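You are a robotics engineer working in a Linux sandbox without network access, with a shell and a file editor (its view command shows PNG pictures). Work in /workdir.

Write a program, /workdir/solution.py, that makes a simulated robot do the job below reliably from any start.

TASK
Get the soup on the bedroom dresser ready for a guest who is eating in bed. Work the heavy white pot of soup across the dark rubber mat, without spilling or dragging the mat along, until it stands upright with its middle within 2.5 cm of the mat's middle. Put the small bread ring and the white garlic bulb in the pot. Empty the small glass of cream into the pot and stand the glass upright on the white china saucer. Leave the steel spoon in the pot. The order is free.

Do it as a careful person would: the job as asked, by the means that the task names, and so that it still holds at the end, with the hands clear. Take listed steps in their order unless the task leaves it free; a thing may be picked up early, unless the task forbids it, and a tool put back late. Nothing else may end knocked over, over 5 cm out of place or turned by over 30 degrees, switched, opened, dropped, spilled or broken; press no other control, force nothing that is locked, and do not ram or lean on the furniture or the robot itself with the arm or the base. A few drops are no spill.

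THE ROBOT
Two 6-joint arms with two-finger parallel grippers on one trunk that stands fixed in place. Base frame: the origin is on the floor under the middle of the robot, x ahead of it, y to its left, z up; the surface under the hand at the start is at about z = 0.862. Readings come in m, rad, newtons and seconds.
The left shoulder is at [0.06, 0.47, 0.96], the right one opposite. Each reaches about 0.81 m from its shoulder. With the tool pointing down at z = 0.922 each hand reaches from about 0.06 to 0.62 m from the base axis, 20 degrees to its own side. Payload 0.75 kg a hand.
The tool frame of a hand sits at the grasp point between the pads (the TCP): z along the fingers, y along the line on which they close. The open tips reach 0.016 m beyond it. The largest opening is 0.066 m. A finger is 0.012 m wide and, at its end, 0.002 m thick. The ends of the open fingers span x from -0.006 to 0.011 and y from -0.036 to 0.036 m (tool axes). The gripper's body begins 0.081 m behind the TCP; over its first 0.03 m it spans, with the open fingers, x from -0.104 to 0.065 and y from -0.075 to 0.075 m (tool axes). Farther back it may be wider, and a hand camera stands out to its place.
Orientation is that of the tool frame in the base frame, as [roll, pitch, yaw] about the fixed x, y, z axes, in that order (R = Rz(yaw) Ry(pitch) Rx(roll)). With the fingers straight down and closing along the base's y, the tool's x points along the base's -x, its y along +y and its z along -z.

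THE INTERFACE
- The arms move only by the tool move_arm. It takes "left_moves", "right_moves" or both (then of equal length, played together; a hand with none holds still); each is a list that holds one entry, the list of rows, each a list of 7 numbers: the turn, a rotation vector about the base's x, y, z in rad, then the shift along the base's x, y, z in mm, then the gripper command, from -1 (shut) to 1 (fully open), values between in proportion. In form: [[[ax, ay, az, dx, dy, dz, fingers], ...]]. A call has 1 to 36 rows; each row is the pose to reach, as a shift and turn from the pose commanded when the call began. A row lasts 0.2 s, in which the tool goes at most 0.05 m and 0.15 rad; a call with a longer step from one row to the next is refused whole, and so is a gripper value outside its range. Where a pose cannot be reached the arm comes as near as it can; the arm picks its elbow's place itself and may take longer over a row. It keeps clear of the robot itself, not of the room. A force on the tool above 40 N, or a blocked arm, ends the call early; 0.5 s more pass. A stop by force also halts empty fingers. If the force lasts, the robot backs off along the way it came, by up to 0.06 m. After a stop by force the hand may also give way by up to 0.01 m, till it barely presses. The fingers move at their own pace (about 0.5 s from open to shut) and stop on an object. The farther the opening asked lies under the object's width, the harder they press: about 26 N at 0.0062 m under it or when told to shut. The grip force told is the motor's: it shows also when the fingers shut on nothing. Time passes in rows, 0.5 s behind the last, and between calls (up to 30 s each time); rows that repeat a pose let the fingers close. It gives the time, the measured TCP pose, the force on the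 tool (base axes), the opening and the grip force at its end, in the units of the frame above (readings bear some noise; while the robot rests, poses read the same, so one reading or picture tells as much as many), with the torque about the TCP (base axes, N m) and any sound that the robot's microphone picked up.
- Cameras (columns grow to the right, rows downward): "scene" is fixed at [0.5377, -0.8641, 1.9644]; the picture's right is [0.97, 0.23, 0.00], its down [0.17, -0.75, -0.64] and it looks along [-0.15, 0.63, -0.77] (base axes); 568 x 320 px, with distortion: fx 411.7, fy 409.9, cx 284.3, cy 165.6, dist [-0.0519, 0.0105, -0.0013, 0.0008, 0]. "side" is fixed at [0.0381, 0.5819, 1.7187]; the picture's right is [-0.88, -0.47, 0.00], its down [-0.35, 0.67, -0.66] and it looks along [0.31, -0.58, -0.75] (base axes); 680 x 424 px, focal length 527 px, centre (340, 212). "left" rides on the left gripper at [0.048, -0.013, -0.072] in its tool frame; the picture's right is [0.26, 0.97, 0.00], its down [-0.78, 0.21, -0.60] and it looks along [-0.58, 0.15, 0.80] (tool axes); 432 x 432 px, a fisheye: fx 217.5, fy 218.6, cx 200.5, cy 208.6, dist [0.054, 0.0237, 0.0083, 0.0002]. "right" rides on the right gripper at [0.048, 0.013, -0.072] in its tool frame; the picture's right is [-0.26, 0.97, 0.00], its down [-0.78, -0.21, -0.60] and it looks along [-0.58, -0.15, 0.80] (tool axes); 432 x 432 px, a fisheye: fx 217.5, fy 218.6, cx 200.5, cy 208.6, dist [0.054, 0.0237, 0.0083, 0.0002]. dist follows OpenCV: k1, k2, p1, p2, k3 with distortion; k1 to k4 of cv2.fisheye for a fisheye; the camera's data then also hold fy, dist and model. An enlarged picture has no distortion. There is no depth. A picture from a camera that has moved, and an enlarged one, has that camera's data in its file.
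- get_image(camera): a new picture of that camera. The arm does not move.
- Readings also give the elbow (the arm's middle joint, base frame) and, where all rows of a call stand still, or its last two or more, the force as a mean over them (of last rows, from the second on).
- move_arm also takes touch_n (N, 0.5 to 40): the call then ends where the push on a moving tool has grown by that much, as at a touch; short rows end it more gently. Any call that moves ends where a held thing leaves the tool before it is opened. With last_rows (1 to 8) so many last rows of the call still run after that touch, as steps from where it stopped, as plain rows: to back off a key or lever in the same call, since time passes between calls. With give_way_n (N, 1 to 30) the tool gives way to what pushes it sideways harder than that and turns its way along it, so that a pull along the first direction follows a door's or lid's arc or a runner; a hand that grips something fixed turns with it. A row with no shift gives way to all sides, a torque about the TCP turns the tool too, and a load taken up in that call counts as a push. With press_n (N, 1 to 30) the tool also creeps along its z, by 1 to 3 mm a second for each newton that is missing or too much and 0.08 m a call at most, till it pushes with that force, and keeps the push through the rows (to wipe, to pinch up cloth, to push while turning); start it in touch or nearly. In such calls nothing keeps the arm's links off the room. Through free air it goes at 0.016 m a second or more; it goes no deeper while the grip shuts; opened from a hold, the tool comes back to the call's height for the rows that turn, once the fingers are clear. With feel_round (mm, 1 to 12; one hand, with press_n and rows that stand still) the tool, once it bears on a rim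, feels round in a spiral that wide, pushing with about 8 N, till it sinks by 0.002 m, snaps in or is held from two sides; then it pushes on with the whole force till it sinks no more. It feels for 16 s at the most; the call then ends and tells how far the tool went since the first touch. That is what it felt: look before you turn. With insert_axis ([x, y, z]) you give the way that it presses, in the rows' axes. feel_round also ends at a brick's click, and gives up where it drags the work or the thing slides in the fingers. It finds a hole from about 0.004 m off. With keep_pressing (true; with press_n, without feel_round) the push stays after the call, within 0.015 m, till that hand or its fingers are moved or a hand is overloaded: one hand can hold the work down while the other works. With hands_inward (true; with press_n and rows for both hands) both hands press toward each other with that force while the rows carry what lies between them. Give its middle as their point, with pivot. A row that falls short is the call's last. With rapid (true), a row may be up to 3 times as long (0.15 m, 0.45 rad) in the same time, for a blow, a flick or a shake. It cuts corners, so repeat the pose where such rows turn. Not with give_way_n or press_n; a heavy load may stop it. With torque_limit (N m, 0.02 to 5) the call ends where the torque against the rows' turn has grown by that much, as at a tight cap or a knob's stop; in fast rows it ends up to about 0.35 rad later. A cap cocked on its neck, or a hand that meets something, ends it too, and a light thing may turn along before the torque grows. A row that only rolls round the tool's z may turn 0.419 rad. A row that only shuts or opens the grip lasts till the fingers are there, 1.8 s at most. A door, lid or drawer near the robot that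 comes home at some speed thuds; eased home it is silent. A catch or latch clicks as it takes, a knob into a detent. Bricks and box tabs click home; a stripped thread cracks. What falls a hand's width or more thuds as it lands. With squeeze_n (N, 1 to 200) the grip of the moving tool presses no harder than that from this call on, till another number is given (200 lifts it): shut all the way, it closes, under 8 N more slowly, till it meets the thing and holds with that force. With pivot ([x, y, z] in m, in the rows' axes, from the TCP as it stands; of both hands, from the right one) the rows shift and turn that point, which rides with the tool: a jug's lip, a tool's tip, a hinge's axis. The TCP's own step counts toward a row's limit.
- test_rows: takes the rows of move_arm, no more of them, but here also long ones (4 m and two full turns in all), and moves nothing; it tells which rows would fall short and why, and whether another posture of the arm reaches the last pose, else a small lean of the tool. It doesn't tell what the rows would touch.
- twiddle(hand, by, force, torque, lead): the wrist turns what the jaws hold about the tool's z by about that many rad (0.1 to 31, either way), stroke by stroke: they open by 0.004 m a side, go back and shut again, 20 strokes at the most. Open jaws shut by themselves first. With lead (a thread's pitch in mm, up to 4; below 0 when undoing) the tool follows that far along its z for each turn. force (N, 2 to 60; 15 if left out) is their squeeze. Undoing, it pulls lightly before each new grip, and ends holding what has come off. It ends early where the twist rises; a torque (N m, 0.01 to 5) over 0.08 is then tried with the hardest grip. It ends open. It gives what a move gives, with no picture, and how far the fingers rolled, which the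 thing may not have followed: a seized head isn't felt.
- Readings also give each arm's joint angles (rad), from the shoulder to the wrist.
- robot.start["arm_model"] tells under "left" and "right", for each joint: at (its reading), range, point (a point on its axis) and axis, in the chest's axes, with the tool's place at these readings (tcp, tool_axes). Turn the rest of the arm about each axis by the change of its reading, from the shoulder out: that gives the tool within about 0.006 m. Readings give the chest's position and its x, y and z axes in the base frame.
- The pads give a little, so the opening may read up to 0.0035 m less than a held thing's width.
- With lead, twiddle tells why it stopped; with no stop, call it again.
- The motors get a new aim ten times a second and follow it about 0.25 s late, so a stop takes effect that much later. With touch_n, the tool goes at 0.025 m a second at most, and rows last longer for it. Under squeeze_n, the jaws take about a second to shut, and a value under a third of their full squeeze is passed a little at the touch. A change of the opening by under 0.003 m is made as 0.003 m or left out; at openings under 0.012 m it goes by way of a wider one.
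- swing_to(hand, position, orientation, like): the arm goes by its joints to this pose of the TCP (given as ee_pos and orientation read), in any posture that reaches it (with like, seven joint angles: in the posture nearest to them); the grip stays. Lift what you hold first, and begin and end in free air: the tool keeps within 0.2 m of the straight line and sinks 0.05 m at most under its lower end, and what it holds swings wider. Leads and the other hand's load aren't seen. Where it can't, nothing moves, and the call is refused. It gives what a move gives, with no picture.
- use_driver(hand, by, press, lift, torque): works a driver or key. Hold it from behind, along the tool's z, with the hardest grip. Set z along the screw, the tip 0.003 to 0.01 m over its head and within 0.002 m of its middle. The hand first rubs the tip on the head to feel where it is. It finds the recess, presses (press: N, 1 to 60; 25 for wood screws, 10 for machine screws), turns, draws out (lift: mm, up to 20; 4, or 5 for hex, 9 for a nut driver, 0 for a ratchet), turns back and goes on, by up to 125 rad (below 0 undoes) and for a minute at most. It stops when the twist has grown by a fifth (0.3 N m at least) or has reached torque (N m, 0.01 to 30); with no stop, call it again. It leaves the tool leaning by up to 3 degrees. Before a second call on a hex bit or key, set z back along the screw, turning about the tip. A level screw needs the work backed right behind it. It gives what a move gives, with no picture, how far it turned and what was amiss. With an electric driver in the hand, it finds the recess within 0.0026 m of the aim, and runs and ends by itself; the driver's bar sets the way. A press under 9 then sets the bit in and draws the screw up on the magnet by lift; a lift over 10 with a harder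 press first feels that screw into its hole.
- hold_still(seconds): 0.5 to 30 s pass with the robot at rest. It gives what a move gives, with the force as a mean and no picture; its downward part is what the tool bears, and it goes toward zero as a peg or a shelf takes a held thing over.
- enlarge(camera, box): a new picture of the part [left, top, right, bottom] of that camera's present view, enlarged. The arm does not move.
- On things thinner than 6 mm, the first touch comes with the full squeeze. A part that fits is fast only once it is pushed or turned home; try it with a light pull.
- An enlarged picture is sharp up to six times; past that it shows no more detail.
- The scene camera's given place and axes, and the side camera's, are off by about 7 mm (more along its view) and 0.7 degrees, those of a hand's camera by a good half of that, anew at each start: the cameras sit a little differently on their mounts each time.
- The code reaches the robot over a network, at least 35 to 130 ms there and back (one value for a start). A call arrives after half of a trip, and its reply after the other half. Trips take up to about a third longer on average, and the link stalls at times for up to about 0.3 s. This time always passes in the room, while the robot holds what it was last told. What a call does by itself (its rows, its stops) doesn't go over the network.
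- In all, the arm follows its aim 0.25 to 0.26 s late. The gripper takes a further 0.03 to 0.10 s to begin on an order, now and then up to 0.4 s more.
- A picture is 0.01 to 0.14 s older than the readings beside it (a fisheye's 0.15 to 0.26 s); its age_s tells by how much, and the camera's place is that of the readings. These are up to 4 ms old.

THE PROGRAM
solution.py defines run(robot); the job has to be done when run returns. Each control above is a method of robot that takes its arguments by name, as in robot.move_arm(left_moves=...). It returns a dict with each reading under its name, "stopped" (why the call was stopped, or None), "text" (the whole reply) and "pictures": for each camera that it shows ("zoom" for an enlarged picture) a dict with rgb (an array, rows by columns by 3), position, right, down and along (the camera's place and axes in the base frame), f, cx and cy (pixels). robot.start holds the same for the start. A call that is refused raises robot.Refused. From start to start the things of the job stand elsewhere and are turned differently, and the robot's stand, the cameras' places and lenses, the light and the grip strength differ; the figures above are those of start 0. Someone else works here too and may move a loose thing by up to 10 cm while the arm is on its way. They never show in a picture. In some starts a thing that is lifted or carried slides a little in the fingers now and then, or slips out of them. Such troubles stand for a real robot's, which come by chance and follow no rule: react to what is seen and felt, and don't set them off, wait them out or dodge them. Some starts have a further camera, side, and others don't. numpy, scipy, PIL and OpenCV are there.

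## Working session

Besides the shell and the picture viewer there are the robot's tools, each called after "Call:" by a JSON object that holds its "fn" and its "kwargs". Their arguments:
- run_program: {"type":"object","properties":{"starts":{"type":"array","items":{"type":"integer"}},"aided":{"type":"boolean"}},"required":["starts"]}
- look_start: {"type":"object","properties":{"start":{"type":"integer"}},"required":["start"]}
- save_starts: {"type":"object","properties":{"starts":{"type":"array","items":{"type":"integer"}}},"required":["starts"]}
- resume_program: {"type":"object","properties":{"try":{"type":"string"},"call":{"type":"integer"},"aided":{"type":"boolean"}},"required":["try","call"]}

Start 0 reads:
t: 0.0
left_ee_pos: [0.3007, 0.4703, 1.197]
left_orientation: [-3.142, -0.007, -3.139]
left_wrist_force: [0.9, -0.2, 0.4]
left_torque: [-0.02, -0.01, 0.02]
left_opening: 0.0661
left_finger_force: 0.1
left_joint angles: [0.0, -0.286, 0.0, 1.401, 0.0, 2.033, 0.002]
left_elbow: [0.033, 0.47, 1.265]
right_ee_pos: [0.2513, -0.146, 1.1989]
right_orientation: [-3.131, -0.005, 3.142]
right_wrist_force: [-1.2, 0.2, 0.0]
right_torque: [0.01, -0.02, -0.01]
right_opening: 0.0661
right_finger_force: 0.1
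right_joint angles: [1.038, 0.223, 0.0, 0.789, 0.0, 2.142, 1.037]
right_elbow: [0.123, -0.3631, 1.2391]
chest position: [0.0001, 0.0, 0.9602]
chest axes: [[1.0, -0.0002, 0.0], [0.0002, 1.0, 0.0], [0.0, 0.0, 1.0]]
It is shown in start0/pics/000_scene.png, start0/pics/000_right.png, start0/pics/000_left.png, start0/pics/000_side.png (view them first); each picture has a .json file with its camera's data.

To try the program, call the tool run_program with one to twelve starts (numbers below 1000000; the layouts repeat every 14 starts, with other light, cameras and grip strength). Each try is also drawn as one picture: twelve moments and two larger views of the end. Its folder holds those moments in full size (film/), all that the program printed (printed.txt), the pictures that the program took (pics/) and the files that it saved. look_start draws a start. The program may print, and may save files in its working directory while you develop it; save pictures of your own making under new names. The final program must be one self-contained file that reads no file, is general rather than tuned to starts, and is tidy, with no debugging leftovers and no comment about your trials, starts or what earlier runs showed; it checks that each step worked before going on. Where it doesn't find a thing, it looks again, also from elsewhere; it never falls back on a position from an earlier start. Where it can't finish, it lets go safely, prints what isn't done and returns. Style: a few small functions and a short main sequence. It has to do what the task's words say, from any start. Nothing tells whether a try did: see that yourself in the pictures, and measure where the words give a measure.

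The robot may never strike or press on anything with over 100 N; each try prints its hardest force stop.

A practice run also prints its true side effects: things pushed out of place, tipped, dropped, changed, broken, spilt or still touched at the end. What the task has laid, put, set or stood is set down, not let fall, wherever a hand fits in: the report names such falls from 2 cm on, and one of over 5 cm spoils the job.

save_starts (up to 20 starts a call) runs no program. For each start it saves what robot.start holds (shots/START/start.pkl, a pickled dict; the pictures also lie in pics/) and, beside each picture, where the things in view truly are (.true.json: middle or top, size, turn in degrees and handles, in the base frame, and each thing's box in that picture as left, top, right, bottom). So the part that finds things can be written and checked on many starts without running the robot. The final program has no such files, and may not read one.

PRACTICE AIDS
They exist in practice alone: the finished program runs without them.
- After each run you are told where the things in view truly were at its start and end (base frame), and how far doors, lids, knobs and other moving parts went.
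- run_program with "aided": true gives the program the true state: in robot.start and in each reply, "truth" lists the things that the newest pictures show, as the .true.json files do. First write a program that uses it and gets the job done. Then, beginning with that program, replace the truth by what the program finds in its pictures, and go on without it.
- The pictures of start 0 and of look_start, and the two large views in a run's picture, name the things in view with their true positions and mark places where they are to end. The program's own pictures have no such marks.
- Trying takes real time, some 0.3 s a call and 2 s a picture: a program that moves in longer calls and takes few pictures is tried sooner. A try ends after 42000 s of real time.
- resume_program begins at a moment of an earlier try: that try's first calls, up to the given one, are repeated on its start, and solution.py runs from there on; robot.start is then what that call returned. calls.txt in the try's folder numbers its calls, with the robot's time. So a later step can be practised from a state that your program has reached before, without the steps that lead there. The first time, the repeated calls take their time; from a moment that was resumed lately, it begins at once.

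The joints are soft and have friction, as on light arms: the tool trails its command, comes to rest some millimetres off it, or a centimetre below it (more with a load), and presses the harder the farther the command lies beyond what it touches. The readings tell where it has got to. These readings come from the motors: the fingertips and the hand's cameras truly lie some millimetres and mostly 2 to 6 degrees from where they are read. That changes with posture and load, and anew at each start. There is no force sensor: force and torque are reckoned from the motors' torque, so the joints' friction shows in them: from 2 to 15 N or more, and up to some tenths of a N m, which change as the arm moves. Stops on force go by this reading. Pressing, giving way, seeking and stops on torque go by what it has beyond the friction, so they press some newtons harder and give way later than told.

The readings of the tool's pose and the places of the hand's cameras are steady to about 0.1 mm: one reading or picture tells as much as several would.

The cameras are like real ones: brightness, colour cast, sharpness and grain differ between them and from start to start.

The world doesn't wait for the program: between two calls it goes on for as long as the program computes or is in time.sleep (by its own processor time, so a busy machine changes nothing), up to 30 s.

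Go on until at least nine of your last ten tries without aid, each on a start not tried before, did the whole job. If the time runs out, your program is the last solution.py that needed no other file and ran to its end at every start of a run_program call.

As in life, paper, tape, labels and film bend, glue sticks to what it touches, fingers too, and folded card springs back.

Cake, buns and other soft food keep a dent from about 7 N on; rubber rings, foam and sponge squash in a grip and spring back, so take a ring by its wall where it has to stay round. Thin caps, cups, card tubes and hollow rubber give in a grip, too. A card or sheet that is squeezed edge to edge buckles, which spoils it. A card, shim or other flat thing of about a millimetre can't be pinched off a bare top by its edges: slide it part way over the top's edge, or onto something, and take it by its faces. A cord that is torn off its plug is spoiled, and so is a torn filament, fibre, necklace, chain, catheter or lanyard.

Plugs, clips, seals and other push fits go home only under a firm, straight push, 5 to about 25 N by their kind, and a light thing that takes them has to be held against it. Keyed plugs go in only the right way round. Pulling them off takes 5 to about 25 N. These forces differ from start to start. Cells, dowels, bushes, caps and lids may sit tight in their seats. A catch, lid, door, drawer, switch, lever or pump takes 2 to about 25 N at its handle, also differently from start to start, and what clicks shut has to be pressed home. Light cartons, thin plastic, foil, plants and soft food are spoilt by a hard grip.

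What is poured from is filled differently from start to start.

```bash
cd /workdir; ls -laR . | head -50; cat start0/pics/*.json; nproc; python3 -c "import cv2, scipy, numpy; print(cv2.__version__, scipy.__version__, numpy.__version__)"
```

```text
.:
total 16
drwxr-xr-x  4 agent agent 4096 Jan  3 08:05 .
drwxr-xr-x 22 root  root  4096 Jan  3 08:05 ..
drwxr-xr-x  2 agent agent 4096 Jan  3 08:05 pics
drwxr-xr-x  3 agent agent 4096 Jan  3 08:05 start0

./pics:
total 8
drwxr-xr-x 2 agent agent 4096 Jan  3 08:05 .
drwxr-xr-x 4 agent agent 4096 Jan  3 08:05 ..

./start0:
total 12
drwxr-xr-x 3 agent agent 4096 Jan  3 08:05 .
drwxr-xr-x 4 agent agent 4096 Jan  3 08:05 ..
drwxr-xr-x 2 agent agent 4096 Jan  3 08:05 pics

./start0/pics:
total 1176
drwxr-xr-x 2 agent agent   4096 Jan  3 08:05 .
drwxr-xr-x 3 agent agent   4096 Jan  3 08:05 ..
-rw-r--r-- 1 agent agent    268 Jan  1  1970 000_left.json
-rw-r--r-- 1 agent agent 238525 Jan  1  1970 000_left.png
-rw-r--r-- 1 agent agent    275 Jan  1  1970 000_right.json
-rw-r--r-- 1 agent agent 257467 Jan  1  1970 000_right.png
-rw-r--r-- 1 agent agent    276 Jan  1  1970 000_scene.json
-rw-r--r-- 1 agent agent 264140 Jan  1  1970 000_scene.png
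-rw-r--r-- 1 agent agent    198 Jan  1  1970 000_side.json
-rw-r--r-- 1 agent agent 409965 Jan  1  1970 000_side.png
{"position": [0.2528, 0.458, 1.2701], "right": [-0.2587, 0.966, 0.0015], "down": [0.7799, 0.2081, 0.5904], "along": [0.57, 0.1539, -0.8072], "f": 217.5, "cx": 200.5, "cy": 208.6, "fy": 218.6, "dist": [0.054, 0.0237, 0.0083, 0.0002], "model": "fisheye", "age_s": 0.178}{"position": [0.2037, -0.1321, 1.2725], "right": [0.2569, 0.9663, -0.0124], "down": [0.7793, -0.1996, 0.5941], "along": [0.5716, -0.1623, -0.8043], "f": 217.5, "cx": 200.5, "cy": 208.6, "fy": 218.6, "dist": [0.054, 0.0237, 0.0083, 0.0002], "model": "fisheye", "age_s": 0.206}{"position": [0.5377, -0.8641, 1.9644], "right": [0.9742, 0.2259, 0.0], "down": [0.173, -0.7463, -0.6427], "along": [-0.1452, 0.6261, -0.7661], "f": 411.7, "cx": 284.3, "cy": 165.6, "fy": 409.9, "dist": [-0.0519, 0.0105, -0.0013, 0.0008, 0], "model": "radial", "age_s": 0.021}{"position": [0.0381, 0.5819, 1.7187], "right": [-0.8831, -0.4692, 0.0], "down": [-0.3534, 0.6652, -0.6577], "along": [0.3086, -0.5809, -0.7532], "f": 527.3, "cx": 340.0, "cy": 212.0, "age_s": 0.04}2
4.12.0 1.16.1 2.3.5
```

View /workdir/start0/pics/000_scene.png

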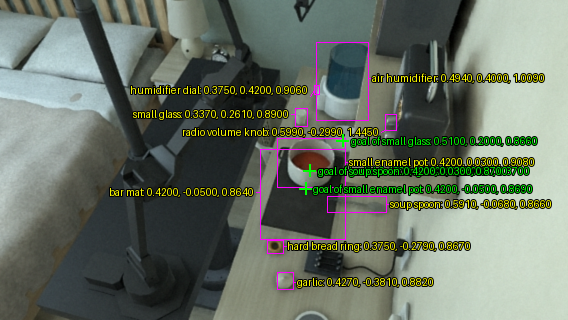

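View /workdir/start0/pics/000_right.png

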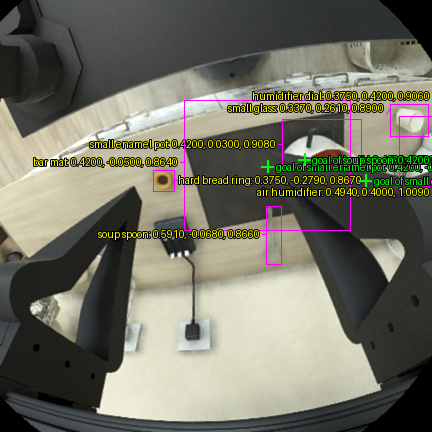

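View /workdir/start0/pics/000_left.png

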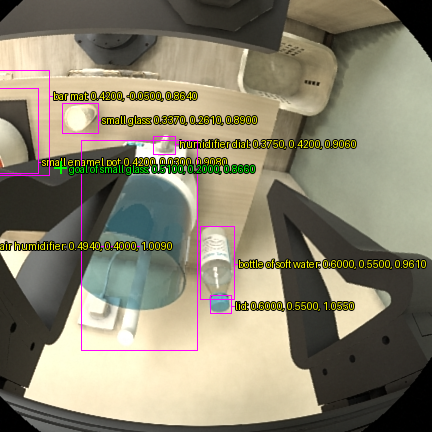

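View /workdir/start0/pics/000_side.png

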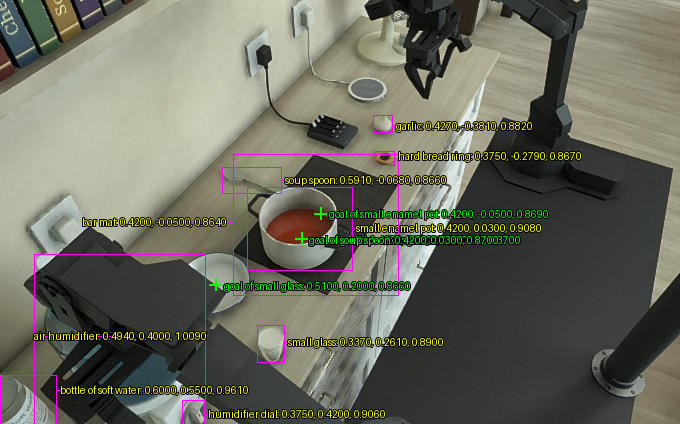

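Call:
{"fn": "save_starts", "kwargs": {"starts": [0,1,2,3,4,5,6,7,8,9,10,11,12,13,14,15,16,17,18,19]}}

```text
shots/0: start.pkl, pics/000_scene.true.json, pics/000_right.true.json, pics/000_left.true.json, pics/000_side.true.json
shots/1: start.pkl, pics/000_scene.true.json, pics/000_right.true.json, pics/000_left.true.json, pics/000_side.true.json
shots/2: start.pkl, pics/000_scene.true.json, pics/000_right.true.json, pics/000_left.true.json, pics/000_side.true.json
shots/3: start.pkl, pics/000_scene.true.json, pics/000_right.true.json, pics/000_left.true.json, pics/000_side.true.json
shots/4: start.pkl, pics/000_scene.true.json, pics/000_right.true.json, pics/000_left.true.json, pics/000_side.true.json
shots/5: start.pkl, pics/000_scene.true.json, pics/000_right.true.json, pics/000_left.true.json, pics/000_side.true.json
shots/6: start.pkl, pics/000_scene.true.json, pics/000_right.true.json, pics/000_left.true.json, pics/000_side.true.json
shots/7: start.pkl, pics/000_scene.true.json, pics/000_right.true.json, pics/000_left.true.json, pics/000_side.true.json
shots/8: start.pkl, pics/000_scene.true.json, pics/000_right.true.json, pics/000_left.true.json, pics/000_side.true.json
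shots/9: start.pkl, pics/000_scene.true.json, pics/000_right.true.json, pics/000_left.true.json, pics/000_side.true.json
shots/10: start.pkl, pics/000_scene.true.json, pics/000_right.true.json, pics/000_left.true.json, pics/000_side.true.json
shots/11: start.pkl, pics/000_scene.true.json, pics/000_right.true.json, pics/000_left.true.json, pics/000_side.true.json
shots/12: start.pkl, pics/000_scene.true.json, pics/000_right.true.json, pics/000_left.true.json, pics/000_side.true.json
shots/13: start.pkl, pics/000_scene.true.json, pics/000_right.true.json, pics/000_left.true.json, pics/000_side.true.json
shots/14: start.pkl, pics/000_scene.true.json, pics/000_right.true.json, pics/000_left.true.json, pics/000_side.true.json
shots/15: start.pkl, pics/000_scene.true.json, pics/000_right.true.json, pics/000_left.true.json, pics/000_side.true.json
shots/16: start.pkl, pics/000_scene.true.json, pics/000_right.true.json, pics/000_left.true.json, pics/000_side.true.json
shots/17: start.pkl, pics/000_scene.true.json, pics/000_right.true.json, pics/000_left.true.json, pics/000_side.true.json
shots/18: start.pkl, pics/000_scene.true.json, pics/000_right.true.json, pics/000_left.true.json, pics/000_side.true.json
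shots/19: start.pkl, pics/000_scene.true.json, pics/000_right.true.json, pics/000_left.true.json, pics/000_side.true.json
```

```bash
cd /workdir; ls shots/0 shots/0/pics; for c in scene side; do cat shots/0/pics/000_$c.true.json; echo; done; python3 -c "
import pickle,pprint
s=pickle.load(open('shots/0/start.pkl','rb'))
for k,v in s.items():
    if k=='pictures':
        for c,p in v.items(): print(c,{a:(b if a!='rgb' else b.shape) for a,b in p.items()})
    else: print(k, repr(v))
"
```

```text
shots/0:
pics
start.pkl

shots/0/pics:
000_left.json
000_left.png
000_left.true.json
000_right.json
000_right.png
000_right.true.json
000_scene.json
000_scene.png
000_scene.true.json
000_side.json
000_side.png
000_side.true.json
{"time_s": 0.0, "things": [{"name": "small enamel pot", "centre": [0.42, 0.03, 0.908], "size": [0.225, 0.146, 0.085], "yaw": 0.0, "tilt": 0, "foot_top_z": [0.866, 0.951], "box": [277, 138, 345, 187]}, {"name": "bar mat", "centre": [0.42, -0.05, 0.864], "size": [0.33, 0.22, 0.004], "yaw": -90.0, "tilt": 0, "foot_top_z": [0.862, 0.866], "box": [260, 149, 345, 239]}, {"name": "hard bread ring", "centre": [0.375, -0.279, 0.867], "size": [0.045, 0.039, 0.011], "yaw": -116.0, "tilt": 0, "foot_top_z": [0.862, 0.873], "box": [267, 240, 283, 253]}, {"name": "small pot", "top": [0.42, 0.03, 0.87], "size": [0.105, 0.105], "yaw": 0.0}, {"name": "garlic", "centre": [0.427, -0.381, 0.882], "size": [0.048, 0.048, 0.042], "yaw": 21.0, "tilt": 10, "foot_top_z": [0.856, 0.909], "box": [277, 272, 293, 289]}, {"name": "small glass", "centre": [0.337, 0.261, 0.89], "size": [0.046, 0.046, 0.055], "yaw": 117.0, "tilt": 0, "foot_top_z": [0.862, 0.917], "box": [295, 108, 307, 126]}, {"name": "saucer", "top": [0.51, 0.2, 0.866], "size": [0.087, 0.087], "yaw": -90.0}, {"name": "soup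 spoon", "centre": [0.591, -0.068, 0.866], "size": [0.034, 0.191, 0.007], "yaw": -90.0, "tilt": 0, "foot_top_z": [0.862, 0.869], "box": [327, 196, 386, 212]}, {"name": "humidifier dial", "centre": [0.375, 0.42, 0.906], "handles": [[0.368, 0.42, 0.906]], "moves": "turns", "axis": [1.0, 0.0, 0.0], "pivot": [0.384, 0.42, 0.906], "now": 0.0, "shut_open": [0.0, 90.0], "box": [314, 85, 319, 94]}, {"name": "air humidifier", "centre": [0.494, 0.4, 1.009], "size": [0.184, 0.22, 0.293], "yaw": -90.0, "tilt": 0, "foot_top_z": [0.862, 1.155], "box": [316, 42, 368, 120]}, {"name": "lid", "centre": [0.6, 0.55, 1.055], "size": [0.036, 0.036, 0.016], "yaw": -90.0, "tilt": 0, "foot_top_z": [1.047, 1.063]}, {"name": "bottle of soft water", "centre": [0.6, 0.55, 0.961], "size": [0.068, 0.068, 0.198], "yaw": -90.0, "tilt": 0, "foot_top_z": [0.862, 1.06]}, {"name": "radio volume knob", "centre": [0.599, -0.299, 1.445], "handles": [[0.597, -0.299, 1.445]], "moves": "turns", "axis": [1.0, 0.0, 0.0], "pivot": [0.607, -0.299, 1.445], "now": 0.0, "shut_open": [0.0, 270.0], "box": [385, 114, 396, 130]}]}
{"time_s": 0.0, "things": [{"name": "small enamel pot", "centre": [0.42, 0.03, 0.908], "size": [0.225, 0.146, 0.085], "yaw": 0.0, "tilt": 0, "foot_top_z": [0.866, 0.951], "box": [247, 187, 352, 270]}, {"name": "bar mat", "centre": [0.42, -0.05, 0.864], "size": [0.33, 0.22, 0.004], "yaw": -90.0, "tilt": 0, "foot_top_z": [0.862, 0.866], "box": [233, 154, 398, 295]}, {"name": "hard bread ring", "centre": [0.375, -0.279, 0.867], "size": [0.045, 0.039, 0.011], "yaw": -116.0, "tilt": 0, "foot_top_z": [0.862, 0.873], "box": [375, 151, 394, 165]}, {"name": "small pot", "top": [0.42, 0.03, 0.87], "size": [0.105, 0.105], "yaw": 0.0}, {"name": "garlic", "centre": [0.427, -0.381, 0.882], "size": [0.048, 0.048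, 0.042], "yaw": 21.0, "tilt": 10, "foot_top_z": [0.856, 0.909], "box": [373, 115, 392, 132]}, {"name": "small glass", "centre": [0.337, 0.261, 0.89], "size": [0.046, 0.046, 0.055], "yaw": 117.0, "tilt": 0, "foot_top_z": [0.862, 0.917], "box": [257, 325, 284, 362]}, {"name": "saucer", "top": [0.51, 0.2, 0.866], "size": [0.087, 0.087], "yaw": -90.0}, {"name": "soup spoon", "centre": [0.591, -0.068, 0.866], "size": [0.034, 0.191, 0.007], "yaw": -90.0, "tilt": 0, "foot_top_z": [0.862, 0.869], "box": [222, 167, 281, 193]}, {"name": "humidifier dial", "centre": [0.375, 0.42, 0.906], "handles": [[0.368, 0.42, 0.906]], "moves": "turns", "axis": [1.0, 0.0, 0.0], "pivot": [0.384, 0.42, 0.906], "now": 0.0, "shut_open": [0.0, 90.0], "box": [182, 400, 204, 424]}, {"name": "air humidifier", "centre": [0.494, 0.4, 1.009], "size": [0.184, 0.22, 0.293], "yaw": -90.0, "tilt": 0, "foot_top_z": [0.862, 1.155], "box": [34, 254, 205, 424]}, {"name": "lid", "centre": [0.6, 0.55, 1.055], "size": [0.036, 0.036, 0.016], "yaw": -90.0, "tilt": 0, "foot_top_z": [1.047, 1.063]}, {"name": "bottle of soft water", "centre": [0.6, 0.55, 0.961], "size": [0.068, 0.068, 0.198], "yaw": -90.0, "tilt": 0, "foot_top_z": [0.862, 1.06], "box": [0, 375, 56, 424]}, {"name": "radio volume knob", "centre": [0.599, -0.299, 1.445], "handles": [[0.597, -0.299, 1.445]], "moves": "turns", "axis": [1.0, 0.0, 0.0], "pivot": [0.607, -0.299, 1.445], "now": 0.0, "shut_open": [0.0, 270.0]}]}
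stopped None
text 't: 0.0\nleft_ee_pos: [0.3007, 0.4703, 1.197]\nleft_orientation: [-3.142, -0.007, -3.139]\nleft_wrist_force: [0.9, -0.2, 0.4]\nleft_torque: [-0.02, -0.01, 0.02]\nleft_opening: 0.0661\nleft_finger_force: 0.1\nleft_joint angles: [0.0, -0.286, 0.0, 1.401, 0.0, 2.033, 0.002]\nleft_elbow: [0.033, 0.47, 1.265]\nright_ee_pos: [0.2513, -0.146, 1.1989]\nright_orientation: [-3.131, -0.005, 3.142]\nright_wrist_force: [-1.2, 0.2, 0.0]\nright_torque: [0.01, -0.02, -0.01]\nright_opening: 0.0661\nright_finger_force: 0.1\nright_joint angles: [1.038, 0.223, 0.0, 0.789, 0.0, 2.142, 1.037]\nright_elbow: [0.123, -0.3631, 1.2391]\nchest position: [0.0001, 0.0, 0.9602]\nchest axes: [[1.0, -0.0002, 0.0], [0.0002, 1.0, 0.0], [0.0, 0.0, 1.0]]'
t 0.0
left_ee_pos [0.3007, 0.4703, 1.197]
left_orientation [-3.142, -0.007, -3.139]
left_wrist_force [0.9, -0.2, 0.4]
left_torque [-0.02, -0.01, 0.02]
left_opening 0.0661
left_finger_force 0.1
left_joint angles [0.0, -0.286, 0.0, 1.401, 0.0, 2.033, 0.002]
left_elbow [0.033, 0.47, 1.265]
right_ee_pos [0.2513, -0.146, 1.1989]
right_orientation [-3.131, -0.005, 3.142]
right_wrist_force [-1.2, 0.2, 0.0]
right_torque [0.01, -0.02, -0.01]
right_opening 0.0661
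right_finger_force 0.1
right_joint angles [1.038, 0.223, 0.0, 0.789, 0.0, 2.142, 1.037]
right_elbow [0.123, -0.3631, 1.2391]
chest position [0.0001, 0.0, 0.9602]
chest axes [[1.0, -0.0002, 0.0], [0.0002, 1.0, 0.0], [0.0, 0.0, 1.0]]
scene {'position': array([ 0.5377, -0.8641,  1.9644]), 'right': array([0.9742, 0.2259, 0.    ]), 'down': array([ 0.173 , -0.7463, -0.6427]), 'along': array([-0.1452,  0.6261, -0.7661]), 'f': 411.7, 'cx': 284.3, 'cy': 165.6, 'fy': 409.9, 'dist': array([-0.0519,  0.0105, -0.0013,  0.0008,  0.    ]), 'model': 'radial', 'age_s': 0.021, 'rgb': (320, 568, 3)}
right {'position': array([ 0.2037, -0.1321,  1.2725]), 'right': array([ 0.2569,  0.9663, -0.0124]), 'down': array([ 0.7793, -0.1996,  0.5941]), 'along': array([ 0.5716, -0.1623, -0.8043]), 'f': 217.5, 'cx': 200.5, 'cy': 208.6, 'fy': 218.6, 'dist': array([0.054 , 0.0237, 0.0083, 0.0002]), 'model': 'fisheye', 'age_s': 0.206, 'rgb': (432, 432, 3)}
left {'position': array([0.2528, 0.458 , 1.2701]), 'right': array([-0.2587,  0.966 ,  0.0015]), 'down': array([0.7799, 0.2081, 0.5904]), 'along': array([ 0.57  ,  0.1539, -0.8072]), 'f': 217.5, 'cx': 200.5, 'cy': 208.6, 'fy': 218.6, 'dist': array([0.054 , 0.0237, 0.0083, 0.0002]), 'model': 'fisheye', 'age_s': 0.178, 'rgb': (432, 432, 3)}
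side {'position': array([0.0381, 0.5819, 1.7187]), 'right': array([-0.8831, -0.4692,  0.    ]), 'down': array([-0.3534,  0.6652, -0.6577]), 'along': array([ 0.3086, -0.5809, -0.7532]), 'f': 527.3, 'cx': 340.0, 'cy': 212.0, 'age_s': 0.04, 'rgb': (424, 680, 3)}
arm_model {'left': {'at': [-0.00052, -0.28554, 0.0, 1.4008, -0.00017, 2.03383, 0.00192], 'range': [[-3.05433, 3.05433], [-1.81514, 1.22173], [0.0, 0.0], [0.03491, 3.10669], [-3.05433, 3.05433], [-1.8326, 2.19911], [-3.05433, 3.05433]], 'point': [[0.06, 0.47, -0.048], [0.06, 0.47, 0.0], [0.06, 0.47, 0.0], [0.0326, 0.47, 0.3046], [0.2122, 0.4701, 0.3926], [0.302, 0.4701, 0.4366], [0.3012, 0.4701, 0.3319]], 'axis': [[0.0, 0.0, -1.0], [-0.0005, 1.0, 0.0], [0.0, 0.0, 0.0], [-0.0005, 1.0, 0.0], [-0.898, -0.0005, -0.4401], [-0.0006, 1.0, 0.0002], [0.0074, -0.0002, 1.0]], 'slides': [False, False, False, False, False, False, False], 'tcp': [0.3006, 0.4702, 0.2369], 'tool_axes': [[-1.0, -0.0034, 0.0066], [-0.0033, 1.0, 0.0002], [-0.0066, 0.0002, -1.0]]}, 'right': {'at': [1.03777, 0.22253, 0.0, 0.78906, -0.00017, 2.14204, 1.03742], 'range': [[-3.05433, 3.05433], [-1.81514, 1.22173], [0.0, 0.0], [0.03491, 3.10669], [-3.05433, 3.05433], [-1.8326, 2.19911], [-3.05433, 3.05433]], 'point': [[0.06, -0.47, -0.0481], [0.06, -0.47, 0.0], [0.06, -0.47, 0.0], [0.1232, -0.3629, 0.2795], [0.2093, -0.2169, 0.3855], [0.2524, -0.1439, 0.4386], [0.2517, -0.145, 0.3338]], 'axis': [[0.0, 0.0, 1.0], [-0.8613, 0.5081, 0.0], [0.0, 0.0, 0.0], [-0.8613, 0.5081, 0.0], [0.4307, 0.7302, 0.5304], [-0.8613, 0.5082, -0.0002], [-0.006, -0.0106, -0.9999]], 'slides': [False, False, False, False, False, False, False], 'tcp': [0.2512, -0.146, 0.2388], 'tool_axes': [[-1.0, 0.0006, 0.0052], [0.0005, 0.9999, -0.0106], [-0.0052, -0.0106, -0.9999]]}}
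```

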